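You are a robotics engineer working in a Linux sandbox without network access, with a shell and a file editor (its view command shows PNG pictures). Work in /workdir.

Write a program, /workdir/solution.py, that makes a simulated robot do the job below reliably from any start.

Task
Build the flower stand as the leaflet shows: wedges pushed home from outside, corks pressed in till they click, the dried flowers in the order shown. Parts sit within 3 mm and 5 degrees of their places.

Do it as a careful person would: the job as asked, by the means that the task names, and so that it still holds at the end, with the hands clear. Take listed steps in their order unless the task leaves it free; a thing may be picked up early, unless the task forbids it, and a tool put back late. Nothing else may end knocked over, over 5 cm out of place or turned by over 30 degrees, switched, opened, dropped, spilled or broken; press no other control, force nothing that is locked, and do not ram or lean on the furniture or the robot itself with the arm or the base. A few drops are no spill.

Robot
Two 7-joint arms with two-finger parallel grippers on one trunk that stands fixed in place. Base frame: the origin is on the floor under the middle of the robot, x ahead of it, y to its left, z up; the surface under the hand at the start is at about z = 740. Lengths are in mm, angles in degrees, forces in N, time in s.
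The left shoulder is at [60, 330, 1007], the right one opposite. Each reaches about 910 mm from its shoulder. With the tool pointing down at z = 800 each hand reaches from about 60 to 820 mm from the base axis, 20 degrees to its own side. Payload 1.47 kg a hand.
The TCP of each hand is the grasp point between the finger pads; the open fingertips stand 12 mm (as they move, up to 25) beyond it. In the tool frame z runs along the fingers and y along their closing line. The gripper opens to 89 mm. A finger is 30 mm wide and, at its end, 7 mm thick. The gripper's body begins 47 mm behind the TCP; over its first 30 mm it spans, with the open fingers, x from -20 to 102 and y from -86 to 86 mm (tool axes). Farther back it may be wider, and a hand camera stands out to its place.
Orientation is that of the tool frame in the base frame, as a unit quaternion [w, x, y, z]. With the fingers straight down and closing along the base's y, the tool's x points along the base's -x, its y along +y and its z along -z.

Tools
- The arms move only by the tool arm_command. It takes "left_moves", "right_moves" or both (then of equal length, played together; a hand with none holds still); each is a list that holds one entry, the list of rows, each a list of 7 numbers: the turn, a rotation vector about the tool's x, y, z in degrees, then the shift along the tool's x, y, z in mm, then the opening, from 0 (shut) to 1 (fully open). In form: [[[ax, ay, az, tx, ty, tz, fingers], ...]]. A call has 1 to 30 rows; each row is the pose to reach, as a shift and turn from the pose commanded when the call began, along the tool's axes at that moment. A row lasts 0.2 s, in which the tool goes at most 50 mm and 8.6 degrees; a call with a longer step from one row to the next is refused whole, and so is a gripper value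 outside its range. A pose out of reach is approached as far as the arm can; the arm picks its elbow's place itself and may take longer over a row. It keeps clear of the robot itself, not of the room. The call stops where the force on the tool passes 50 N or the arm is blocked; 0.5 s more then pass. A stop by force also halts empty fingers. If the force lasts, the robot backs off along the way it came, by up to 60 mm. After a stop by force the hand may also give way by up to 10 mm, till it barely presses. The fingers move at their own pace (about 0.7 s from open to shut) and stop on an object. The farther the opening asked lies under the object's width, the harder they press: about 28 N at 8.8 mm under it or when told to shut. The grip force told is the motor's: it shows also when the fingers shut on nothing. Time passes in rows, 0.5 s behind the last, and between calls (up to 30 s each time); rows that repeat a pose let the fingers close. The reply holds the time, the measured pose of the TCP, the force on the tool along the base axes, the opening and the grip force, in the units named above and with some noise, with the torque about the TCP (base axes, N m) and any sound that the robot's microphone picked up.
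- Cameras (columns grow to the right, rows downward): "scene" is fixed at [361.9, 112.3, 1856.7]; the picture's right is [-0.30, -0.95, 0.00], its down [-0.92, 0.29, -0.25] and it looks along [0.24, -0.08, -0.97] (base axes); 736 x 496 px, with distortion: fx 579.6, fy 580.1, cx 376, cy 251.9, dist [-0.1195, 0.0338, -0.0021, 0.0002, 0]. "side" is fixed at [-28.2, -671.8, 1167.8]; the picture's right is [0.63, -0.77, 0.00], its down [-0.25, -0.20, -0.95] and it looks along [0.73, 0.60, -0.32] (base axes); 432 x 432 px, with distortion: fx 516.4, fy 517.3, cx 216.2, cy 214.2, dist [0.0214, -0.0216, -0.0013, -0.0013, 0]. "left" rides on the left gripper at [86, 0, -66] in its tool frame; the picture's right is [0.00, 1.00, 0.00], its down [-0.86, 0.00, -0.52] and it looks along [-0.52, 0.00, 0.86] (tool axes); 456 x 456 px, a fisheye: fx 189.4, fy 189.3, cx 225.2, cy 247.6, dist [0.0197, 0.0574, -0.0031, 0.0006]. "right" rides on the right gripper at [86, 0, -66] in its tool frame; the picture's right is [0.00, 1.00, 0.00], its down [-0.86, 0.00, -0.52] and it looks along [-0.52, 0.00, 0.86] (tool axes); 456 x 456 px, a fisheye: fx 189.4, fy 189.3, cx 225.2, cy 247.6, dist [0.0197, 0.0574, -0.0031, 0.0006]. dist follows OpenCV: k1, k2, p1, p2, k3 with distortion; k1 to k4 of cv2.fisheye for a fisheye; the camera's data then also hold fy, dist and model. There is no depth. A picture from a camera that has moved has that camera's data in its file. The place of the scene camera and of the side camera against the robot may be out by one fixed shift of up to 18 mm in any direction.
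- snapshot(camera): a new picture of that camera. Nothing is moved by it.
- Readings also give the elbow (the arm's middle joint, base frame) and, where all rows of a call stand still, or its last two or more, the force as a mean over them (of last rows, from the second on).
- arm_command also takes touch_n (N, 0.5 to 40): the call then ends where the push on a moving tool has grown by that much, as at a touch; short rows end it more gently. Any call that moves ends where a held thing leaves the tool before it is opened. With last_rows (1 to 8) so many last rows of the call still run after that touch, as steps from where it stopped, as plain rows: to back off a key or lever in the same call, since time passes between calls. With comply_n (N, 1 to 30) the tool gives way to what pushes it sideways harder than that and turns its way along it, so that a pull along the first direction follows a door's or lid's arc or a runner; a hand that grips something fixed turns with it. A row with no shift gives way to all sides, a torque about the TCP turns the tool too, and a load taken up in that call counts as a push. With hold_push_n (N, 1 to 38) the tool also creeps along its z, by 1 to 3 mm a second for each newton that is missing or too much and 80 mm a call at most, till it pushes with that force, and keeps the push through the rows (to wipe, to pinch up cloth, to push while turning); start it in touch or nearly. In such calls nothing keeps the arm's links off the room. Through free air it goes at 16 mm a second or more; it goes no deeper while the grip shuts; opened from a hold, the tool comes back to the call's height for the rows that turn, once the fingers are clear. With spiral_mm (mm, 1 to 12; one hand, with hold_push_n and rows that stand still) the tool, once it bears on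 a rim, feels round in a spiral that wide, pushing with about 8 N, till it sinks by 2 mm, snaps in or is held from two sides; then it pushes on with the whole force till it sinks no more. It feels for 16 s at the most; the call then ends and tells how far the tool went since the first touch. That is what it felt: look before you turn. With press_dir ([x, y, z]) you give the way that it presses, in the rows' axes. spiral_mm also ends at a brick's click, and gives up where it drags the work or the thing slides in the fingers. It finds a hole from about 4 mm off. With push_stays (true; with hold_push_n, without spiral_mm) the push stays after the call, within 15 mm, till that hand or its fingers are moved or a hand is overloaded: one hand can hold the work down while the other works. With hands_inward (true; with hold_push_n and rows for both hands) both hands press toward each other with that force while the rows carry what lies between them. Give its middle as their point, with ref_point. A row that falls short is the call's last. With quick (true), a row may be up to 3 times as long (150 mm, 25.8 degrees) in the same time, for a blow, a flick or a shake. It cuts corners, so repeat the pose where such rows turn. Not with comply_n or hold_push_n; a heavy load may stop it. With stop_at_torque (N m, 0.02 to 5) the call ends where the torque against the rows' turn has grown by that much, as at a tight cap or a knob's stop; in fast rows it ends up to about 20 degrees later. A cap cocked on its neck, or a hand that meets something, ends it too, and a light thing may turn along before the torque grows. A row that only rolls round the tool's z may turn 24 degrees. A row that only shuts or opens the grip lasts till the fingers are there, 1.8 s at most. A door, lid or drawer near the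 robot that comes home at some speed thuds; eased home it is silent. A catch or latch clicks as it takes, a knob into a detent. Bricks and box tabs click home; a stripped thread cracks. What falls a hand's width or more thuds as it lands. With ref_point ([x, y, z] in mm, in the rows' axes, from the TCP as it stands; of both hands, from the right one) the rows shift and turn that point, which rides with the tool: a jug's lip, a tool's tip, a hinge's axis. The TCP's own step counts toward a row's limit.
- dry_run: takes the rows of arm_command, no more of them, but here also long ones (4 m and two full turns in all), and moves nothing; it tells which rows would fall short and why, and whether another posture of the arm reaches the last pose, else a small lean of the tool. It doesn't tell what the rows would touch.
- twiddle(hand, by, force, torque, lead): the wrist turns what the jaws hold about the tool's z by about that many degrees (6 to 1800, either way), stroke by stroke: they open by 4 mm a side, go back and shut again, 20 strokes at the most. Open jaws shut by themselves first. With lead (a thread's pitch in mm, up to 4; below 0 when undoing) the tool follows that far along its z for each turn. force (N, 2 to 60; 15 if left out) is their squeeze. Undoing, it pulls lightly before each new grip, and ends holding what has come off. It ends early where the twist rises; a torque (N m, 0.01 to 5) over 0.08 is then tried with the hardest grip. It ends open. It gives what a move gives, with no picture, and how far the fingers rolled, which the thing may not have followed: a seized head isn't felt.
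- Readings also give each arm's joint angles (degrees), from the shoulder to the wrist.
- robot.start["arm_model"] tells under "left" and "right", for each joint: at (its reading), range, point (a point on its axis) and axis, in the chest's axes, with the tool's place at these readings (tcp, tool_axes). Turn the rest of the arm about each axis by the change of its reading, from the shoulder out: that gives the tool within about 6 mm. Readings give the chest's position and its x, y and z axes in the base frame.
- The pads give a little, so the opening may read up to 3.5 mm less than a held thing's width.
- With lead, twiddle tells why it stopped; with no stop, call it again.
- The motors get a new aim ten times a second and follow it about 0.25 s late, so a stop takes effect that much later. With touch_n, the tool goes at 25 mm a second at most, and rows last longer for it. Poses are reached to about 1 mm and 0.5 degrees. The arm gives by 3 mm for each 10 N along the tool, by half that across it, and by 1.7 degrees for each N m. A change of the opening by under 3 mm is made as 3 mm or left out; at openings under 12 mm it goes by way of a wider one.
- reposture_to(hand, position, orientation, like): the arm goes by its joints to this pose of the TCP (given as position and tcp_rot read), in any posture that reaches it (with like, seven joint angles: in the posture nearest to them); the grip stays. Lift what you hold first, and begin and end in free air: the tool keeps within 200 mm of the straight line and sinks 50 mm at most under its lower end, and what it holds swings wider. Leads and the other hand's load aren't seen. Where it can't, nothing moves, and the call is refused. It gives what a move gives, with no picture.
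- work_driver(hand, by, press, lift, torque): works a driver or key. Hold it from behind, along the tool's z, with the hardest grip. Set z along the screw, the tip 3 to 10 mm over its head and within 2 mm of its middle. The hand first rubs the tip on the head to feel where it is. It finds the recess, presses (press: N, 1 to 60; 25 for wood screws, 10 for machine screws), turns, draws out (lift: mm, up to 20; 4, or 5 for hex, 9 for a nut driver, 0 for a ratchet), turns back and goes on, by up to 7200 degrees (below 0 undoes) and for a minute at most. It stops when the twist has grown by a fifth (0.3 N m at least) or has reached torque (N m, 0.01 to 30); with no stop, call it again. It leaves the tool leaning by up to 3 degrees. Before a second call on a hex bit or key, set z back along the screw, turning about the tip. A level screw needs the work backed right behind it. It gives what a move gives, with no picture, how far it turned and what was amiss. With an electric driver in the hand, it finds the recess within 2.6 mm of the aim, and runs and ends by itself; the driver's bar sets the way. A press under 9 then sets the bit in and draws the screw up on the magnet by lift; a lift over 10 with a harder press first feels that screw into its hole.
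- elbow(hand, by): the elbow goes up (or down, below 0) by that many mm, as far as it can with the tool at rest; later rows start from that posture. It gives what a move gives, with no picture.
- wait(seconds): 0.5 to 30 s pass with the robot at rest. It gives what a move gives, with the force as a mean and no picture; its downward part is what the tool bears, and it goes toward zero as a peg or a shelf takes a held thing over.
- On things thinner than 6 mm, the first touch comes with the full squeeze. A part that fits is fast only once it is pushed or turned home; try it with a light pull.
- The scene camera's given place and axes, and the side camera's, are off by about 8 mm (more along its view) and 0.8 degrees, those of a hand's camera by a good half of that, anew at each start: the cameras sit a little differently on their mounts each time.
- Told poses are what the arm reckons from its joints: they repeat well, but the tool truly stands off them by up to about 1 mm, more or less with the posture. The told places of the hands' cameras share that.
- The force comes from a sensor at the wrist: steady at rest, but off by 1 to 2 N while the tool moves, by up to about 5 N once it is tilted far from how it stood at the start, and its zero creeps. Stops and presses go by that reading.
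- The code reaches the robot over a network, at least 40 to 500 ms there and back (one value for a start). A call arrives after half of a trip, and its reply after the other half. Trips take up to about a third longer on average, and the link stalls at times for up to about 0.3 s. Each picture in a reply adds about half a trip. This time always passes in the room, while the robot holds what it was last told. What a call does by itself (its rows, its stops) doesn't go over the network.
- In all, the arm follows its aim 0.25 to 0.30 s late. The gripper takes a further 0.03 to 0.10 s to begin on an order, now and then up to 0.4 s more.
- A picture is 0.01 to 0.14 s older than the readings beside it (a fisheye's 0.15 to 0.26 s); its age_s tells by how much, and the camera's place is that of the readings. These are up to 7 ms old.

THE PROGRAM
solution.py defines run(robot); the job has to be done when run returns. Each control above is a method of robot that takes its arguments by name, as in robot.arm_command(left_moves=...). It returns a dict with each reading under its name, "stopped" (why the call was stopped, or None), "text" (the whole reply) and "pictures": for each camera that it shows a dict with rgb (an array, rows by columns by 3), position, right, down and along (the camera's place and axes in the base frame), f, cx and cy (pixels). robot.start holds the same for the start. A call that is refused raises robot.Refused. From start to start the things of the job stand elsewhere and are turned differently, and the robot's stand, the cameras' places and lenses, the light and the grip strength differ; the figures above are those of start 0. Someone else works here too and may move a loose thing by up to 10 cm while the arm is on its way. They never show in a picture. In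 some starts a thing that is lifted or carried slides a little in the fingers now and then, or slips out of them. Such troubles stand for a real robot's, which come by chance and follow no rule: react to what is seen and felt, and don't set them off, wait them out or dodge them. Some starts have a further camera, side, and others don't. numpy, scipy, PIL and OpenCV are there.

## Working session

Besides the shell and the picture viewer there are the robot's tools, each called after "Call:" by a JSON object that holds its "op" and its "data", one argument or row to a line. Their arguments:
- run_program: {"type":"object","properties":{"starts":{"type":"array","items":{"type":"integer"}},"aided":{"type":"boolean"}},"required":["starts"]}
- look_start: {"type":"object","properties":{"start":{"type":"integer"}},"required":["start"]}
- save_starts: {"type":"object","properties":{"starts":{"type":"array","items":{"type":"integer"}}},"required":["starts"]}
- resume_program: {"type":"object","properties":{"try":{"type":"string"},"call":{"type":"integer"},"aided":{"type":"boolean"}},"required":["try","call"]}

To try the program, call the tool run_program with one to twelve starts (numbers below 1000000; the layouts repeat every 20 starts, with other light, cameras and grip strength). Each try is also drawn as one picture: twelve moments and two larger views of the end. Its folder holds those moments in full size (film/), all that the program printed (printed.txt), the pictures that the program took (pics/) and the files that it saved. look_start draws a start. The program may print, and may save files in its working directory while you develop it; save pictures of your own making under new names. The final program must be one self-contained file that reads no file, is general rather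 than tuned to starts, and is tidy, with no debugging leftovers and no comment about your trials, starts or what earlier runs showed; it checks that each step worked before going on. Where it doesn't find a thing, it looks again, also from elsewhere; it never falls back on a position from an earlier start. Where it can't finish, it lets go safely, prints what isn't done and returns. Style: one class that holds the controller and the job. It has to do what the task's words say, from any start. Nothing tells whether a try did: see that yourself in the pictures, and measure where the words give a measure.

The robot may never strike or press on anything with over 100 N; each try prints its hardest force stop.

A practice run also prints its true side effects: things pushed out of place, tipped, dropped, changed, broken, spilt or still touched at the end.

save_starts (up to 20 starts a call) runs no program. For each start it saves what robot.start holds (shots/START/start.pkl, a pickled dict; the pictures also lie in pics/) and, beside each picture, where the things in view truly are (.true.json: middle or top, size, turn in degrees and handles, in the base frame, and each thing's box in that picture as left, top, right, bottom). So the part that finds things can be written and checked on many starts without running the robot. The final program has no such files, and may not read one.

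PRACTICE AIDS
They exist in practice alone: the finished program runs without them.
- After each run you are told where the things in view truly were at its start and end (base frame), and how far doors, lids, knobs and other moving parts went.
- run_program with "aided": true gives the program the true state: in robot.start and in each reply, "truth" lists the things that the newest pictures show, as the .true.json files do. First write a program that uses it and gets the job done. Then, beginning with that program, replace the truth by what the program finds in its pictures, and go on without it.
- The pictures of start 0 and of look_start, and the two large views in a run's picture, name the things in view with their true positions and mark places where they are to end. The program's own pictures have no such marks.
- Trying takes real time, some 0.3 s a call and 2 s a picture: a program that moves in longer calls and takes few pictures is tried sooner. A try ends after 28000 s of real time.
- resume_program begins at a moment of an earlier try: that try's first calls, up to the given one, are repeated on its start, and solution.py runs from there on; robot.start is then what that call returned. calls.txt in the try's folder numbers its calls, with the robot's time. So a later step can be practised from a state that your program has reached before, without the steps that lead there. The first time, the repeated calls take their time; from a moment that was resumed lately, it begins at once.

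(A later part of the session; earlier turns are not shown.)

Call:
{"op": "run_program", "data": {
  "starts": [41,43,45,46,47,49,71,52,53,54,55,58],
  "aided": true
}}

```text
start 41: the program ran to its end; ended at 1179 s after 536 calls; force stops 0; side effects: none; picture: runs/010_start41/film.png
truly, at the start (base frame, mm): stand plinth middle [657.0, 78.0, 751.0], turned 172.0 degrees; slate sign middle [500.0, -220.0, 763.0], turned -90.0 degrees; stepped post middle [520.0, 154.0, 748.0], turned -27.0 degrees; stepped post middle [578.0, 268.0, 802.0], turned 123.0 degrees; dark rail middle [560.0, 451.0, 761.0], turned 7.0 degrees; pale rail middle [569.0, 367.0, 761.0], turned 7.0 degrees; wedge middle [594.0, -178.0, 758.0], turned -75.0 degrees; wedge middle [630.0, -357.0, 750.0], turned 36.0 degrees; glass tube middle [657.0, -85.0, 786.0], turned -173.0 degrees; glass tube middle [555.0, -409.0, 752.0], turned 177.0 degrees; glass tube middle [635.0, -248.0, 794.0], turned -90.0 degrees; glass tube middle [458.0, -177.0, 786.0], turned 74.0 degrees; lavender stem middle [701.0, -247.0, 830.0], turned -90.0 degrees; billy button stem middle [701.0, -135.0, 819.0], turned -90.0 degrees; globe amaranth stem middle [701.0, -303.0, 820.0], turned -90.0 degrees; bunny tail stem middle [701.0, -191.0, 826.0], turned -90.0 degrees
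truly, at the end (base frame, mm): stand plinth middle [529.0, 57.0, 751.0], turned -64.0 degrees; slate sign middle [495.0, 41.0, 767.0], turned -64.0 degrees; stepped post middle [591.0, -28.0, 800.0], turned 116.0 degrees; stepped post middle [499.0, 159.0, 800.0], turned 116.0 degrees; dark rail middle [545.0, 65.0, 787.0], turned -64.0 degrees; pale rail middle [545.0, 66.0, 825.0], turned -64.0 degrees; wedge middle [497.0, 161.0, 840.0], turned 116.0 degrees; wedge middle [593.0, -31.0, 840.0], turned -64.0 degrees; glass tube middle [535.0, 85.0, 808.0], turned -156.0 degrees; glass tube middle [555.0, 45.0, 808.0], turned -62.0 degrees; glass tube middle [515.0, 125.0, 808.0], turned -20.0 degrees; glass tube middle [574.0, 6.0, 808.0], turned 106.0 degrees; lavender stem middle [515.0, 125.0, 848.0], turned 16.0 degrees; billy button stem middle [535.0, 85.0, 837.0], turned -36.0 degrees; globe amaranth stem middle [555.0, 47.0, 838.0], turned -129.0 degrees; bunny tail stem middle [574.0, 6.0, 844.0], turned -85.0 degrees
The flower stand is built.
t 1178.6 setbacks 1

start 43: the program ran to its end; ended at 1136 s after 444 calls; force stops 0; side effects: none; picture: runs/010_start43/film.png
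truly, at the start (base frame, mm): stand plinth middle [622.0, -47.0, 751.0], turned -3.0 degrees; slate sign middle [500.0, -370.0, 763.0], turned -90.0 degrees; stepped post middle [628.0, 161.0, 802.0], turned 160.0 degrees; stepped post middle [528.0, 67.0, 794.0], turned 131.0 degrees; dark rail middle [581.0, 312.0, 761.0], turned 7.0 degrees; pale rail middle [592.0, 228.0, 761.0], turned 7.0 degrees; wedge middle [453.0, -269.0, 745.0], turned 59.0 degrees; wedge middle [466.0, -316.0, 757.0], turned 162.0 degrees; glass tube middle [698.0, -237.0, 786.0], turned -180.0 degrees; glass tube middle [521.0, -288.0, 794.0], turned 121.0 degrees; glass tube middle [535.0, -348.0, 794.0], turned 146.0 degrees; glass tube middle [660.0, -489.0, 794.0], turned 26.0 degrees; lavender stem middle [702.0, -396.0, 830.0], turned -90.0 degrees; billy button stem middle [701.0, -284.0, 819.0], turned -90.0 degrees; globe amaranth stem middle [701.0, -452.0, 820.0], turned -90.0 degrees; bunny tail stem middle [702.0, -340.0, 826.0], turned -90.0 degrees
truly, at the end (base frame, mm): stand plinth middle [520.0, -68.0, 751.0], turned -74.0 degrees; slate sign middle [483.0, -78.0, 767.0], turned 106.0 degrees; stepped post middle [509.0, 37.0, 800.0], turned 106.0 degrees; stepped post middle [565.0, -163.0, 800.0], turned 106.0 degrees; dark rail middle [537.0, -63.0, 787.0], turned -74.0 degrees; pale rail middle [537.0, -63.0, 825.0], turned -74.0 degrees; wedge middle [566.0, -167.0, 840.0], turned -74.0 degrees; wedge middle [507.0, 40.0, 840.0], turned 106.0 degrees; glass tube middle [555.0, -126.0, 808.0], turned -146.0 degrees; glass tube middle [531.0, -42.0, 808.0], turned -165.0 degrees; glass tube middle [543.0, -84.0, 808.0], turned 173.0 degrees; glass tube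 middle [518.0, 1.0, 808.0], turned 97.0 degrees; lavender stem middle [518.0, 1.0, 848.0], turned 21.0 degrees; billy button stem middle [531.0, -42.0, 837.0], turned 88.0 degrees; globe amaranth stem middle [543.0, -84.0, 838.0], turned -48.0 degrees; bunny tail stem middle [555.0, -126.0, 844.0], turned -35.0 degrees
The flower stand is built.
t 1136.2 setbacks 0

start 45: the program ran to its end; ended at 1372 s after 536 calls; force stops 0; side effects: none; picture: runs/010_start45/film.png
truly, at the start (base frame, mm): stand plinth middle [567.0, 72.0, 751.0], turned 30.0 degrees; slate sign middle [500.0, -220.0, 763.0], turned -90.0 degrees; stepped post middle [551.0, 257.0, 802.0], turned 118.0 degrees; stepped post middle [667.0, 313.0, 802.0], turned -10.0 degrees; dark rail middle [641.0, 462.0, 761.0], turned 11.0 degrees; pale rail middle [658.0, 379.0, 761.0], turned 11.0 degrees; wedge middle [591.0, -359.0, 743.0], turned -21.0 degrees; glass tube middle [679.0, -409.0, 753.0], turned 180.0 degrees; glass tube middle [736.0, -408.0, 753.0], turned -176.0 degrees; glass tube middle [729.0, -87.0, 786.0], turned -4.0 degrees; glass tube middle [635.0, -304.0, 794.0], turned -90.0 degrees; lavender stem middle [701.0, -246.0, 830.0], turned -90.0 degrees; billy button stem middle [701.0, -134.0, 819.0], turned -90.0 degrees; globe amaranth stem middle [701.0, -302.0, 820.0], turned -90.0 degrees; bunny tail stem middle [701.0, -190.0, 826.0], turned -90.0 degrees; bored cork middle [543.0, -80.0, 752.0], turned 7.0 degrees
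truly, at the end (base frame, mm): stand plinth middle [543.0, 63.0, 751.0], turned -47.0 degrees; slate sign middle [515.0, 37.0, 767.0], turned -47.0 degrees; stepped post middle [486.0, 151.0, 800.0], turned 133.0 degrees; stepped post middle [627.0, -2.0, 800.0], turned -47.0 degrees; dark rail middle [556.0, 75.0, 787.0], turned -47.0 degrees; pale rail middle [557.0, 74.0, 825.0], turned -47.0 degrees; wedge middle [629.0, -4.0, 840.0], turned -47.0 degrees; wedge middle [483.0, 154.0, 840.0], turned 133.0 degrees; glass tube middle [541.0, 91.0, 808.0], turned 48.0 degrees; glass tube middle [601.0, 26.0, 808.0], turned -26.0 degrees; glass tube middle [511.0, 122.0, 808.0], turned 27.0 degrees; glass tube middle [571.0, 59.0, 808.0], turned -35.0 degrees; lavender stem middle [512.0, 123.0, 848.0], turned -50.0 degrees; billy button stem middle [542.0, 90.0, 837.0], turned -27.0 degrees; globe amaranth stem middle [571.0, 58.0, 838.0], turned 54.0 degrees; bunny tail stem middle [602.0, 25.0, 844.0], turned -18.0 degrees
The flower stand is built.
t 1372.0 setbacks 1

start 46: the program ran to its end; ended at 1208 s after 528 calls; force stops 0; side effects: none; picture: runs/010_start46/film.png
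truly, at the start (base frame, mm): stand plinth middle [643.0, 23.0, 751.0], turned 58.0 degrees; slate sign middle [500.0, -270.0, 763.0], turned -90.0 degrees; stepped post middle [461.0, 222.0, 794.0], turned 103.0 degrees; stepped post middle [649.0, 268.0, 802.0], turned -81.0 degrees; dark rail middle [657.0, 406.0, 761.0], turned -1.0 degrees; pale rail middle [656.0, 321.0, 761.0], turned -1.0 degrees; wedge middle [462.0, -183.0, 756.0], turned 169.0 degrees; wedge middle [667.0, -318.0, 758.0], turned 77.0 degrees; glass tube middle [455.0, -397.0, 786.0], turned -129.0 degrees; glass tube middle [743.0, -237.0, 786.0], turned -166.0 degrees; glass tube middle [473.0, -341.0, 794.0], turned -151.0 degrees; glass tube middle [518.0, -403.0, 786.0], turned -76.0 degrees; lavender stem middle [702.0, -296.0, 830.0], turned -90.0 degrees; billy button stem middle [701.0, -184.0, 819.0], turned -90.0 degrees; globe amaranth stem middle [701.0, -352.0, 820.0], turned -90.0 degrees; bunny tail stem middle [702.0, -240.0, 826.0], turned -90.0 degrees
truly, at the end (base frame, mm): stand plinth middle [529.0, 20.0, 751.0], turned -62.0 degrees; slate sign middle [496.0, 1.0, 767.0], turned -61.0 degrees; stepped post middle [594.0, -64.0, 800.0], turned -62.0 degrees; stepped post middle [496.0, 119.0, 800.0], turned 118.0 degrees; dark rail middle [545.0, 28.0, 787.0], turned 118.0 degrees; pale rail middle [544.0, 28.0, 825.0], turned 118.0 degrees; wedge middle [494.0, 123.0, 840.0], turned 118.0 degrees; wedge middle [595.0, -67.0, 840.0], turned -62.0 degrees; glass tube middle [556.0, 8.0, 808.0], turned -153.0 degrees; glass tube middle [514.0, 85.0, 808.0], turned -126.0 degrees; glass tube middle [577.0, -30.0, 808.0], turned -174.0 degrees; glass tube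 middle [535.0, 48.0, 808.0], turned -4.0 degrees; lavender stem middle [513.0, 86.0, 848.0], turned -172.0 degrees; billy button stem middle [533.0, 47.0, 837.0], turned 24.0 degrees; globe amaranth stem middle [556.0, 8.0, 838.0], turned -133.0 degrees; bunny tail stem middle [576.0, -31.0, 844.0], turned -101.0 degrees
The flower stand is built.
t 1208.3 setbacks 1

start 47: the program ran to its end; ended at 1544 s after 599 calls; force stops 0; side effects: none; picture: runs/010_start47/film.png
truly, at the start (base frame, mm): stand plinth middle [678.0, 122.0, 751.0], turned 38.0 degrees; slate sign middle [493.0, -167.0, 763.0], turned -86.0 degrees; stepped post middle [596.0, 316.0, 802.0], turned 9.0 degrees; stepped post middle [813.0, 334.0, 748.0], turned 14.0 degrees; dark rail middle [608.0, 491.0, 761.0], turned -3.0 degrees; pale rail middle [604.0, 406.0, 761.0], turned -3.0 degrees; wedge middle [516.0, -141.0, 758.0], turned 83.0 degrees; wedge middle [523.0, -286.0, 758.0], turned 81.0 degrees; glass tube middle [598.0, -230.0, 794.0], turned -81.0 degrees; glass tube middle [493.0, 18.0, 753.0], turned -1.0 degrees; glass tube middle [745.0, -220.0, 786.0], turned 142.0 degrees; glass tube middle [461.0, -95.0, 794.0], turned 166.0 degrees; lavender stem middle [696.0, -180.0, 830.0], turned -86.0 degrees; billy button stem middle [688.0, -69.0, 819.0], turned -86.0 degrees; globe amaranth stem middle [699.0, -236.0, 820.0], turned -86.0 degrees; bunny tail stem middle [692.0, -125.0, 826.0], turned -86.0 degrees
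truly, at the end (base frame, mm): stand plinth middle [537.0, 123.0, 751.0], turned -44.0 degrees; slate sign middle [509.0, 96.0, 767.0], turned -44.0 degrees; stepped post middle [624.0, 63.0, 800.0], turned -44.0 degrees; stepped post middle [475.0, 208.0, 800.0], turned 136.0 degrees; dark rail middle [550.0, 135.0, 787.0], turned -44.0 degrees; pale rail middle [549.0, 135.0, 825.0], turned -44.0 degrees; wedge middle [626.0, 61.0, 840.0], turned -43.0 degrees; wedge middle [472.0, 211.0, 840.0], turned 135.0 degrees; glass tube middle [597.0, 89.0, 808.0], turned -85.0 degrees; glass tube middle [502.0, 182.0, 808.0], turned -177.0 degrees; glass tube middle [565.0, 120.0, 808.0], turned -63.0 degrees; glass tube middle [534.0, 150.0, 808.0], turned -140.0 degrees; lavender stem middle [503.0, 183.0, 848.0], turned 130.0 degrees; billy button stem middle [534.0, 150.0, 837.0], turned -71.0 degrees; globe amaranth stem middle [565.0, 120.0, 838.0], turned -60.0 degrees; bunny tail stem middle [597.0, 88.0, 844.0], turned -111.0 degrees
The flower stand is built.
t 1543.3 setbacks 1

start 49: the program ran to its end; ended at 1593 s after 613 calls; force stops 0; side effects: none; picture: runs/010_start49/film.png
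truly, at the start (base frame, mm): stand plinth middle [561.0, 39.0, 751.0], turned 108.0 degrees; slate sign middle [500.0, -270.0, 763.0], turned -90.0 degrees; stepped post middle [723.0, 205.0, 794.0], turned 5.0 degrees; stepped post middle [590.0, 218.0, 802.0], turned -93.0 degrees; dark rail middle [555.0, 404.0, 761.0], turned 3.0 degrees; pale rail middle [559.0, 319.0, 761.0], turned 3.0 degrees; wedge middle [673.0, -300.0, 758.0], turned 89.0 degrees; wedge middle [455.0, -391.0, 743.0], turned 109.0 degrees; glass tube middle [482.0, -101.0, 753.0], turned 13.0 degrees; glass tube middle [699.0, -104.0, 753.0], turned -15.0 degrees; glass tube middle [596.0, -178.0, 794.0], turned 92.0 degrees; glass tube middle [659.0, -405.0, 786.0], turned -18.0 degrees; lavender stem middle [701.0, -297.0, 830.0], turned -90.0 degrees; billy button stem middle [701.0, -185.0, 819.0], turned -90.0 degrees; globe amaranth stem middle [701.0, -353.0, 820.0], turned -90.0 degrees; bunny tail stem middle [701.0, -241.0, 826.0], turned -90.0 degrees
truly, at the end (base frame, mm): stand plinth middle [533.0, 37.0, 751.0], turned -63.0 degrees; slate sign middle [499.0, 19.0, 767.0], turned -62.0 degrees; stepped post middle [597.0, -48.0, 800.0], turned 117.0 degrees; stepped post middle [501.0, 137.0, 800.0], turned -63.0 degrees; dark rail middle [549.0, 45.0, 787.0], turned -63.0 degrees; pale rail middle [549.0, 45.0, 825.0], turned -63.0 degrees; wedge middle [499.0, 141.0, 840.0], turned 117.0 degrees; wedge middle [599.0, -51.0, 840.0], turned -63.0 degrees; glass tube middle [560.0, 25.0, 808.0], turned 54.0 degrees; glass tube middle [580.0, -13.0, 808.0], turned -130.0 degrees; glass tube middle [540.0, 64.0, 808.0], turned 111.0 degrees; glass tube middle [520.0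, 103.0, 808.0], turned 11.0 degrees; lavender stem middle [518.0, 103.0, 848.0], turned 106.0 degrees; billy button stem middle [540.0, 64.0, 837.0], turned -48.0 degrees; globe amaranth stem middle [560.0, 25.0, 838.0], turned -130.0 degrees; bunny tail stem middle [581.0, -13.0, 844.0], turned 20.0 degrees
The flower stand is built.
t 1592.6 setbacks 1

start 71: the program ran to its end; ended at 930 s after 385 calls; force stops 0; side effects: none; picture: runs/010_start71/film.png
truly, at the start (base frame, mm): stand plinth middle [673.0, 58.0, 751.0], turned -161.0 degrees; slate sign middle [500.0, -220.0, 763.0], turned -90.0 degrees; stepped post middle [718.0, 206.0, 794.0], turned -122.0 degrees; stepped post middle [639.0, 270.0, 802.0], turned 147.0 degrees; dark rail middle [590.0, 455.0, 761.0], turned 7.0 degrees; pale rail middle [601.0, 371.0, 761.0], turned 7.0 degrees; wedge middle [458.0, -159.0, 755.0], turned 23.0 degrees; wedge middle [455.0, -317.0, 754.0], turned -32.0 degrees; glass tube middle [691.0, -51.0, 753.0], turned 178.0 degrees; glass tube middle [635.0, -192.0, 794.0], turned -90.0 degrees; glass tube middle [598.0, -292.0, 794.0], turned 93.0 degrees; glass tube middle [577.0, -352.0, 786.0], turned -80.0 degrees; lavender stem middle [701.0, -247.0, 830.0], turned -90.0 degrees; billy button stem middle [701.0, -135.0, 819.0], turned -90.0 degrees; globe amaranth stem middle [701.0, -303.0, 820.0], turned -90.0 degrees; bunny tail stem middle [701.0, -191.0, 826.0], turned -90.0 degrees
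truly, at the end (base frame, mm): stand plinth middle [532.0, 82.0, 751.0], turned -57.0 degrees; slate sign middle [501.0, 61.0, 767.0], turned -57.0 degrees; stepped post middle [490.0, 179.0, 800.0], turned -57.0 degrees; stepped post middle [605.0, 5.0, 800.0], turned -57.0 degrees; dark rail middle [548.0, 92.0, 787.0], turned -57.0 degrees; pale rail middle [548.0, 91.0, 825.0], turned -57.0 degrees; wedge middle [608.0, 1.0, 840.0], turned -57.0 degrees; wedge middle [489.0, 181.0, 840.0], turned 123.0 degrees; glass tube middle [511.0, 147.0, 808.0], turned -128.0 degrees; glass tube middle [560.0, 73.0, 808.0], turned 156.0 degrees; glass tube middle [537.0, 110.0, 808.0], turned 83.0 degrees; glass tube middle [585.0, 36.0, 808.0], turned -25.0 degrees; lavender stem middle [511.0, 146.0, 848.0], turned -145.0 degrees; billy button stem middle [537.0, 110.0, 837.0], turned -167.0 degrees; globe amaranth stem middle [561.0, 72.0, 838.0], turned -108.0 degrees; bunny tail stem middle [584.0, 37.0, 844.0], turned -61.0 degrees
The flower stand is built.
t 930.1 setbacks 0

start 52: the program ran to its end; ended at 1282 s after 690 calls; force stops 0; side effects: none; picture: runs/010_start52/film.png
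truly, at the start (base frame, mm): stand plinth middle [661.0, -113.0, 751.0], turned 167.0 degrees; slate sign middle [500.0, -370.0, 763.0], turned -90.0 degrees; stepped post middle [626.0, -4.0, 760.0], turned 79.0 degrees; stepped post middle [528.0, 0.0, 748.0], turned 166.0 degrees; dark rail middle [611.0, 287.0, 761.0], turned 3.0 degrees; pale rail middle [614.0, 202.0, 761.0], turned 3.0 degrees; wedge middle [449.0, -356.0, 743.0], turned -55.0 degrees; wedge middle [446.0, -489.0, 743.0], turned 61.0 degrees; glass tube middle [742.0, -362.0, 786.0], turned 166.0 degrees; glass tube middle [752.0, -552.0, 753.0], turned -160.0 degrees; glass tube middle [625.0, -189.0, 763.0], turned 122.0 degrees; glass tube middle [536.0, -504.0, 786.0], turned 41.0 degrees; lavender stem middle [702.0, -396.0, 830.0], turned -90.0 degrees; billy button stem middle [701.0, -284.0, 819.0], turned -90.0 degrees; globe amaranth stem middle [701.0, -452.0, 820.0], turned -90.0 degrees; bunny tail stem middle [702.0, -340.0, 826.0], turned -90.0 degrees
truly, at the end (base frame, mm): stand plinth middle [446.0, -81.0, 751.0], turned -82.0 degrees; slate sign middle [500.0, -370.0, 763.0], turned -90.0 degrees; stepped post middle [173.0, -143.0, 54.0], turned -27.0 degrees; stepped post middle [450.0, 24.0, 800.0], turned 98.0 degrees; dark rail middle [485.0, -94.0, 795.0], turned 89.0 degrees; pale rail middle [614.0, 202.0, 761.0], turned 3.0 degrees; wedge middle [449.0, -356.0, 743.0], turned -55.0 degrees; wedge middle [446.0, -489.0, 743.0], turned 61.0 degrees; glass tube middle [742.0, -362.0, 786.0], turned 166.0 degrees; glass tube middle [752.0, -552.0, 753.0], turned -160.0 degrees; glass tube middle [585.0, -211.0, 753.0], turned -93.0 degrees; glass tube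 middle [536.0, -504.0, 786.0], turned 41.0 degrees; lavender stem middle [702.0, -396.0, 830.0], turned -90.0 degrees; billy button stem middle [701.0, -284.0, 819.0], turned -90.0 degrees; globe amaranth stem middle [701.0, -452.0, 820.0], turned -90.0 degrees; bunny tail stem middle [702.0, -340.0, 826.0], turned -90.0 degrees
Not done: dark rail, pale rail, wedge, tube, cork, lavender, billy button, globe amaranth, bunny tail, sign (debug time limit).
t 1282.4 setbacks 12

start 53: the program ran to its end; ended at 1666 s after 706 calls; force stops 0; side effects: none; picture: runs/010_start53/film.png
truly, at the start (base frame, mm): stand plinth middle [642.0, -78.0, 751.0], turned 51.0 degrees; slate sign middle [500.0, -370.0, 763.0], turned -90.0 degrees; stepped post middle [531.0, 151.0, 803.0], turned -92.0 degrees; stepped post middle [703.0, 168.0, 802.0], turned 117.0 degrees; dark rail middle [601.0, 314.0, 761.0], turned -2.0 degrees; pale rail middle [598.0, 229.0, 761.0], turned -2.0 degrees; wedge middle [528.0, -303.0, 758.0], turned 74.0 degrees; wedge middle [456.0, -504.0, 750.0], turned -8.0 degrees; glass tube middle [612.0, -547.0, 752.0], turned -4.0 degrees; glass tube middle [739.0, -236.0, 786.0], turned -176.0 degrees; glass tube middle [720.0, -188.0, 752.0], turned 177.0 degrees; glass tube middle [528.0, -204.0, 753.0], turned -169.0 degrees; lavender stem middle [701.0, -397.0, 830.0], turned -90.0 degrees; billy button stem middle [701.0, -285.0, 819.0], turned -90.0 degrees; globe amaranth stem middle [701.0, -453.0, 820.0], turned -90.0 degrees; bunny tail stem middle [701.0, -341.0, 826.0], turned -90.0 degrees
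truly, at the end (base frame, mm): stand plinth middle [551.0, -73.0, 751.0], turned -58.0 degrees; slate sign middle [518.0, -93.0, 767.0], turned 122.0 degrees; stepped post middle [510.0, 24.0, 800.0], turned 122.0 degrees; stepped post middle [622.0, -151.0, 800.0], turned 122.0 degrees; dark rail middle [566.0, -64.0, 787.0], turned -57.0 degrees; pale rail middle [566.0, -64.0, 825.0], turned -58.0 degrees; wedge middle [508.0, 27.0, 840.0], turned 122.0 degrees; wedge middle [624.0, -155.0, 840.0], turned -58.0 degrees; glass tube middle [554.0, -45.0, 808.0], turned -163.0 degrees; glass tube middle [578.0, -82.0, 808.0], turned 93.0 degrees; glass tube middle [602.0, -119.0, 808.0], turned -8.0 degrees; glass tube middle [531.0, -9.0, 808.0], turned 16.0 degrees; lavender stem middle [530.0, -8.0, 848.0], turned -140.0 degrees; billy button stem middle [554.0, -46.0, 837.0], turned 25.0 degrees; globe amaranth stem middle [578.0, -82.0, 838.0], turned -50.0 degrees; bunny tail stem middle [602.0, -118.0, 844.0], turned -46.0 degrees
solution.py:1158: RuntimeWarning: invalid value encountered in scalar divide
  lighter += np.clip((shades[0] - shades[1]) / shades.sum(), -0.2, 0.2) / apart(view.pose, place) ** 2
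Not done: sign (sign not found).
t 1665.5 setbacks 8

start 54: the program ran to its end; ended at 688 s after 459 calls; force stops 0; side effects: none; picture: runs/010_start54/film.png
truly, at the start (base frame, mm): stand plinth middle [612.0, 89.0, 751.0], turned 87.0 degrees; slate sign middle [500.0, -220.0, 763.0], turned -90.0 degrees; stepped post middle [539.0, 336.0, 802.0], turned 81.0 degrees; stepped post middle [691.0, 190.0, 748.0], turned 135.0 degrees; dark rail middle [591.0, 470.0, 761.0], turned -7.0 degrees; pale rail middle [581.0, 386.0, 761.0], turned -7.0 degrees; wedge middle [459.0, -284.0, 755.0], turned 29.0 degrees; wedge middle [466.0, -354.0, 750.0], turned 143.0 degrees; glass tube middle [599.0, -185.0, 794.0], turned 132.0 degrees; glass tube middle [532.0, -181.0, 794.0], turned -96.0 degrees; glass tube middle [560.0, -354.0, 786.0], turned -40.0 degrees; glass tube middle [635.0, -304.0, 794.0], turned -90.0 degrees; lavender stem middle [702.0, -246.0, 830.0], turned -90.0 degrees; billy button stem middle [701.0, -134.0, 819.0], turned -90.0 degrees; globe amaranth stem middle [701.0, -302.0, 820.0], turned -90.0 degrees; bunny tail stem middle [701.0, -190.0, 826.0], turned -90.0 degrees
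truly, at the end (base frame, mm): stand plinth middle [526.0, 64.0, 751.0], turned -55.0 degrees; slate sign middle [500.0, -220.0, 763.0], turned -90.0 degrees; stepped post middle [600.0, -11.0, 800.0], turned -55.0 degrees; stepped post middle [481.0, 159.0, 800.0], turned 125.0 degrees; dark rail middle [539.0, 72.0, 818.0], turned -55.0 degrees; pale rail middle [581.0, 386.0, 761.0], turned -7.0 degrees; wedge middle [459.0, -284.0, 755.0], turned 29.0 degrees; wedge middle [466.0, -354.0, 750.0], turned 143.0 degrees; glass tube middle [599.0, -185.0, 794.0], turned 132.0 degrees; glass tube middle [532.0, -181.0, 794.0], turned -96.0 degrees; glass tube middle [560.0, -354.0, 786.0], turned -40.0 degrees; glass tube middle [635.0, -304.0, 794.0], turned -90.0 degrees; lavender stem middle [702.0, -246.0, 830.0], turned -90.0 degrees; billy button stem middle [701.0, -134.0, 819.0], turned -90.0 degrees; globe amaranth stem middle [701.0, -302.0, 820.0], turned -90.0 degrees; bunny tail stem middle [701.0, -190.0, 826.0], turned -90.0 degrees
Not done: dark rail, pale rail, wedge, tube, cork, lavender, billy button, globe amaranth, bunny tail, sign (debug time limit).
t 687.6 setbacks 12

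start 55: the program ran to its end; ended at 1317 s after 458 calls; force stops 0; side effects: stand wedge1 on the floor; picture: runs/010_start55/film.png
truly, at the start (base frame, mm): stand plinth middle [624.0, 178.0, 751.0], turned 160.0 degrees; slate sign middle [500.0, -170.0, 763.0], turned -90.0 degrees; stepped post middle [488.0, 341.0, 802.0], turned 167.0 degrees; stepped post middle [714.0, 334.0, 802.0], turned 143.0 degrees; dark rail middle [589.0, 502.0, 761.0], turned 2.0 degrees; pale rail middle [592.0, 417.0, 761.0], turned 2.0 degrees; wedge middle [614.0, -30.0, 743.0], turned 26.0 degrees; wedge middle [460.0, -282.0, 743.0], turned 90.0 degrees; glass tube middle [457.0, -227.0, 786.0], turned -161.0 degrees; glass tube middle [589.0, -353.0, 753.0], turned -4.0 degrees; glass tube middle [457.0, -175.0, 786.0], turned 146.0 degrees; glass tube middle [704.0, -303.0, 786.0], turned -84.0 degrees; lavender stem middle [702.0, -196.0, 830.0], turned -90.0 degrees; billy button stem middle [701.0, -84.0, 819.0], turned -90.0 degrees; globe amaranth stem middle [701.0, -252.0, 820.0], turned -90.0 degrees; bunny tail stem middle [701.0, -140.0, 826.0], turned -90.0 degrees
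truly, at the end (base frame, mm): stand plinth middle [524.0, 99.0, 751.0], turned -64.0 degrees; slate sign middle [500.0, -170.0, 763.0], turned -90.0 degrees; stepped post middle [586.0, 13.0, 800.0], turned -64.0 degrees; stepped post middle [494.0, 200.0, 800.0], turned 116.0 degrees; dark rail middle [540.0, 106.0, 787.0], turned -64.0 degrees; pale rail middle [541.0, 106.0, 825.0], turned -64.0 degrees; wedge middle [493.0, 203.0, 840.0], turned 116.0 degrees; wedge middle [207.0, -189.0, 3.0], turned 129.0 degrees; glass tube middle [684.0, 78.0, 786.0], turned -146.0 degrees; glass tube middle [589.0, -353.0, 753.0], turned -4.0 degrees; glass tube middle [457.0, -175.0, 786.0], turned 146.0 degrees; glass tube middle [704.0, -303.0, 786.0], turned -84.0 degrees; lavender stem middle [702.0, -196.0, 830.0], turned -90.0 degrees; billy button stem middle [701.0, -84.0, 819.0], turned -90.0 degrees; globe amaranth stem middle [701.0, -252.0, 820.0], turned -90.0 degrees; bunny tail stem middle [702.0, -140.0, 826.0], turned -90.0 degrees
Not done: wedge, tube, cork, lavender, billy button, globe amaranth, bunny tail, sign (debug time limit).
t 1317.0 setbacks 12

start 58: the program ran to its end; ended at 502 s after 200 calls; force stops 0; side effects: none; picture: runs/010_start58/film.png
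truly, at the start (base frame, mm): stand plinth middle [712.0, 25.0, 751.0], turned 115.0 degrees; slate sign middle [500.0, -270.0, 763.0], turned -90.0 degrees; stepped post middle [462.0, 223.0, 802.0], turned 81.0 degrees; stepped post middle [811.0, 228.0, 758.0], turned -86.0 degrees; dark rail middle [578.0, 395.0, 761.0], turned -1.0 degrees; pale rail middle [576.0, 310.0, 761.0], turned -1.0 degrees; wedge middle [494.0, -132.0, 754.0], turned -79.0 degrees; wedge middle [454.0, -325.0, 754.0], turned 21.0 degrees; glass tube middle [598.0, -198.0, 794.0], turned -127.0 degrees; glass tube middle [522.0, -190.0, 794.0], turned -64.0 degrees; glass tube middle [635.0, -298.0, 794.0], turned -90.0 degrees; glass tube middle [497.0, -453.0, 753.0], turned 0.0 degrees; lavender stem middle [701.0, -297.0, 830.0], turned -90.0 degrees; billy button stem middle [701.0, -185.0, 819.0], turned -90.0 degrees; globe amaranth stem middle [701.0, -353.0, 820.0], turned -90.0 degrees; bunny tail stem middle [701.0, -241.0, 826.0], turned -90.0 degrees
truly, at the end (base frame, mm): stand plinth middle [712.0, 25.0, 751.0], turned 115.0 degrees; slate sign middle [500.0, -270.0, 763.0], turned -90.0 degrees; stepped post middle [462.0, 223.0, 802.0], turned 81.0 degrees; stepped post middle [566.0, -74.0, 794.0], turned -73.0 degrees; dark rail middle [578.0, 395.0, 761.0], turned -1.0 degrees; pale rail middle [576.0, 310.0, 761.0], turned -1.0 degrees; wedge middle [494.0, -132.0, 754.0], turned -79.0 degrees; wedge middle [454.0, -325.0, 754.0], turned 21.0 degrees; glass tube middle [598.0, -198.0, 794.0], turned -127.0 degrees; glass tube middle [522.0, -190.0, 794.0], turned -64.0 degrees; glass tube middle [635.0, -298.0, 794.0], turned -90.0 degrees; glass tube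 middle [497.0, -453.0, 753.0], turned 0.0 degrees; lavender stem middle [701.0, -297.0, 830.0], turned -90.0 degrees; billy button stem middle [701.0, -185.0, 819.0], turned -90.0 degrees; globe amaranth stem middle [701.0, -353.0, 820.0], turned -90.0 degrees; bunny tail stem middle [701.0, -241.0, 826.0], turned -90.0 degrees
Not done: post, dark rail, pale rail, wedge, tube, cork, lavender, billy button, globe amaranth, bunny tail, sign (debug time limit).
t 502.0 setbacks 12
```

```bash
cd /workdir; for s in 41 43 45 46 47 49 71 52 53 54 55 58; do echo "== $s: $(grep -c REFUSED runs/010_start$s/log.txt) refused"; grep -E "SETBACK" runs/010_start$s/log.txt | cut -c1-110; done; ls runs/010_start52/pics | wc -l
```

```text
== 41: 0 refused
 992.2 SETBACK the globe amaranth does not go in
== 43: 0 refused
== 45: 0 refused
 993.8 SETBACK the cork is not where it was
== 46: 2 refused
 191.6 SETBACK the dark rail does not go in
== 47: 1 refused
 512.0 SETBACK the dark rail does not go in
== 49: 2 refused
1228.4 SETBACK the cork is not where it was
== 71: 0 refused
== 52: 0 refused
 465.7 SETBACK the dark rail does not go in
 531.3 SETBACK the dark rail does not go in
 602.0 SETBACK the dark rail does not go in
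 672.0 SETBACK the dark rail does not go in
 740.9 SETBACK the dark rail does not go in
 827.5 SETBACK the dark rail does not go in
 921.1 SETBACK the dark rail does not go in
1006.8 SETBACK the dark rail does not go in
1093.7 SETBACK the dark rail does not go in
1177.2 SETBACK the dark rail does not go in
1261.5 SETBACK the dark rail does not go in
1261.5 SETBACK debug time limit
== 53: 1 refused
 259.9 SETBACK the post does not go in
1052.4 SETBACK the cork is not where it was
1075.0 SETBACK the cork is not where it was
1407.6 SETBACK the sign is not in its seat
1493.9 SETBACK the sign is not where it was
1536.9 SETBACK there is no clear way
1641.5 SETBACK the sign is not where it was
1656.5 SETBACK sign not found
== 54: 0 refused
 194.6 SETBACK the stand has moved
 269.9 SETBACK the dark rail does not go in
 314.4 SETBACK the dark rail does not go in
 362.6 SETBACK the dark rail does not go in
 403.0 SETBACK the dark rail does not go in
 447.7 SETBACK the dark rail does not go in
 492.5 SETBACK the dark rail does not go in
 532.6 SETBACK the dark rail does not go in
 583.7 SETBACK the dark rail does not go in
 628.4 SETBACK the dark rail does not go in
 673.3 SETBACK the dark rail does not go in
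 673.3 SETBACK debug time limit
== 55: 0 refused
 277.4 SETBACK the fingers missed the wedge
 404.7 SETBACK the wedge slipped out of the fingers
 929.2 SETBACK the wedge is not where it was
 989.0 SETBACK the wedge is not where it was
1033.3 SETBACK the wedge is not where it was
1079.1 SETBACK the wedge is not where it was
1126.2 SETBACK the wedge is not where it was
1167.2 SETBACK the wedge is not where it was
1210.1 SETBACK the wedge is not where it was
1256.5 SETBACK the wedge is not where it was
1303.2 SETBACK the wedge is not where it was
1303.2 SETBACK debug time limit
== 58: 0 refused
 118.3 SETBACK the post slipped out of the fingers
 303.7 SETBACK the post is not where it was
 352.4 SETBACK the stand or the load has moved
 374.3 SETBACK the stand has moved
 398.1 SETBACK the stand is not to be made out
 398.1 SETBACK no way was found to move the post
 417.9 SETBACK no way was found to move the post
 436.3 SETBACK no way was found to move the post
 454.9 SETBACK no way was found to move the post
 473.4 SETBACK no way was found to move the post
 492.1 SETBACK no way was found to move the post
 492.1 SETBACK debug time limit
270
```

```bash
cd /workdir; cat lg.py; grep -E "PLAN|way out|SETBACK|drag|lowered" runs/010_start58/log.txt | cut -c1-170
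```

```text
#!/usr/bin/env python3
"""lg.py run start t0 t1 [nocalls]"""
import sys,re,glob
run,s,t0,t1=sys.argv[1:5]; q='q' in sys.argv[5:]; J='j' in sys.argv[5:]
f=glob.glob(f'/workdir/runs/{int(run):03d}_*{s}/log.txt') if run!='m' else [f'/workdir/tmp/mock{s}/log.txt']
f=[x for x in f if re.search(r'(start|mock)%s/'%s,x)][0]
last=None;keep=''
for l in open(f):
    try: t=float(l.split()[0])
    except Exception: print(l.rstrip()); continue
    if not float(t0)<=t<=float(t1): continue
    l=re.sub(r'\s+',' ',l.strip()); l=l.replace('[ ','[').replace(' ]',']')
    b=l.split(' ',1)[1]
    if b.startswith('keep'): keep='k'+b.split()[1]+' '; continue
    if b.startswith('laid out') and 'fill -' in b: continue
    if b.startswith('#'):
        if q: continue
        if ' look ' in b: b=b.replace(' look ','L')[:-3 if 'left' in b else -4]; print(b,end=' '); continue
        b=re.sub(r'stopped in row (\d+) \(\w+ hand\): the force on the tool changed.*',r'TOUCH\1',b)
        if not J: b=re.sub(r' J \[[^\]]*\]','',b)
        m=re.search(r' F \[([^\]]*)\]',b)
        if m and max(abs(float(x)) for x in m.group(1).split(','))<1.5: b=b.replace(m.group(0),'')
        m=re.search(r' T \[([^\]]*)\]',b)
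        if m and 'T' not in sys.argv[5:]: b=b.replace(m.group(0),'')
        b=b.replace('touch_n=','t').replace('rows','r').replace('lean ','l')
    else:
        b=re.sub(r' \w+ 0\.00/0\b','',b)
        b=keep+b; keep=''
    print(('%.0f '%t if t!=last else ' ')+b[:int(__import__('os').environ.get('W',230))]); last=t
  94.5 way out post 316 [2.8] []
  94.5 way out post 93 [inf inf] []
  94.5 PLAN post left seat None cost 26.1 grasp 56 loose [812. 227. 751.] park [530.  16. 767.]
 118.3 SETBACK the post slipped out of the fingers
 139.0 way out post 358 [2.3] []
 139.0 way out post 74 [inf inf] []
 139.0 PLAN post left seat None cost 27.1 grasp 56 loose [811. 226. 750.] park [476.  84. 767.]
 249.0 way out post 291 [2.3] []
 249.0 way out post 82 [inf] []
 249.0 PLAN post left seat None cost 25.0 grasp 56 loose [519. 112. 750.] park [486. -15. 740.]
 297.6 PLAN post left seat 1 cost 2.3 grasp 4  [479. -22. 794.] 
 303.7 SETBACK the post is not where it was
 323.2 PLAN post left seat 1 cost 3.3 grasp 18  [480. -19. 794.] 
 352.4 SETBACK the stand or the load has moved
 352.4 PLAN post left seat 1 cost 10.7 grasp 56  [643. 114. 813.] 
 360.5 lowered post left 6.0 [0. 0. 0.]
 362.8 drag left [706.  26.] 116 [513.  11.] -75
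 374.3 SETBACK the stand has moved
 374.3 drag left [705.  31.] 116 [515.  19.] -71
 398.1 SETBACK the stand is not to be made out
 398.1 way out post 97 [inf] []
 398.1 PLAN post left seat 0 cost inf grasp 0  [873. 148. 768.] 
 398.1 SETBACK no way was found to move the post
 417.9 way out post 96 [inf] []
 417.9 PLAN post left seat 0 cost inf grasp 0  [874. 149. 767.] 
 417.9 SETBACK no way was found to move the post
 436.3 way out post 81 [inf] []
 436.3 PLAN post left seat 0 cost inf grasp 0  [874. 149. 768.] 
 436.3 SETBACK no way was found to move the post
 454.9 way out post 86 [inf] []
 454.9 PLAN post left seat 0 cost inf grasp 0  [875. 149. 767.] 
 454.9 SETBACK no way was found to move the post
 473.4 way out post 95 [inf] []
 473.4 PLAN post left seat 0 cost inf grasp 0  [874. 149. 768.] 
 473.4 SETBACK no way was found to move the post
 492.1 way out post 139 [inf] []
 492.1 PLAN post left seat 0 cost inf grasp 0  [880. 148. 759.] 
 492.1 SETBACK no way was found to move the post
 492.1 SETBACK debug time limit
```

```bash
cd /workdir; ls; wc -l src/*.py; ls runs | tail -15
```

```text
__pycache__
build.py
cam.py
dev.py
exp_kin.py
exp_phys.py
exp_survey.py
explore1.py
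lg.py
m2.sh
mkphys.py
mock.py
mont.py
pics
py
replay.py
run2.sh
runs
shots
solution.py
src
src_bak1
src_bak2
src_bak3
src_bak4
src_bak5
start0
tmp
truth.py
   107 src/00_head.py
   130 src/10_build.py
    84 src/12_kit.py
    36 src/14_tint.py
    53 src/15_free.py
    91 src/17_grasp.py
    15 src/25_init.py
    71 src/30_arm.py
   206 src/32_move.py
   217 src/40_see.py
   216 src/45_find.py
    74 src/50_world.py
   205 src/52_track.py
   242 src/55_plan.py
   314 src/60_job.py
    63 src/80_dbg.py
     4 src/90_run.py
    22 src/91_dbgrun.py
  2150 total
009_start44
009_start50
009_start51
010_start41
010_start43
010_start45
010_start46
010_start47
010_start49
010_start52
010_start53
010_start54
010_start55
010_start58
010_start71
```

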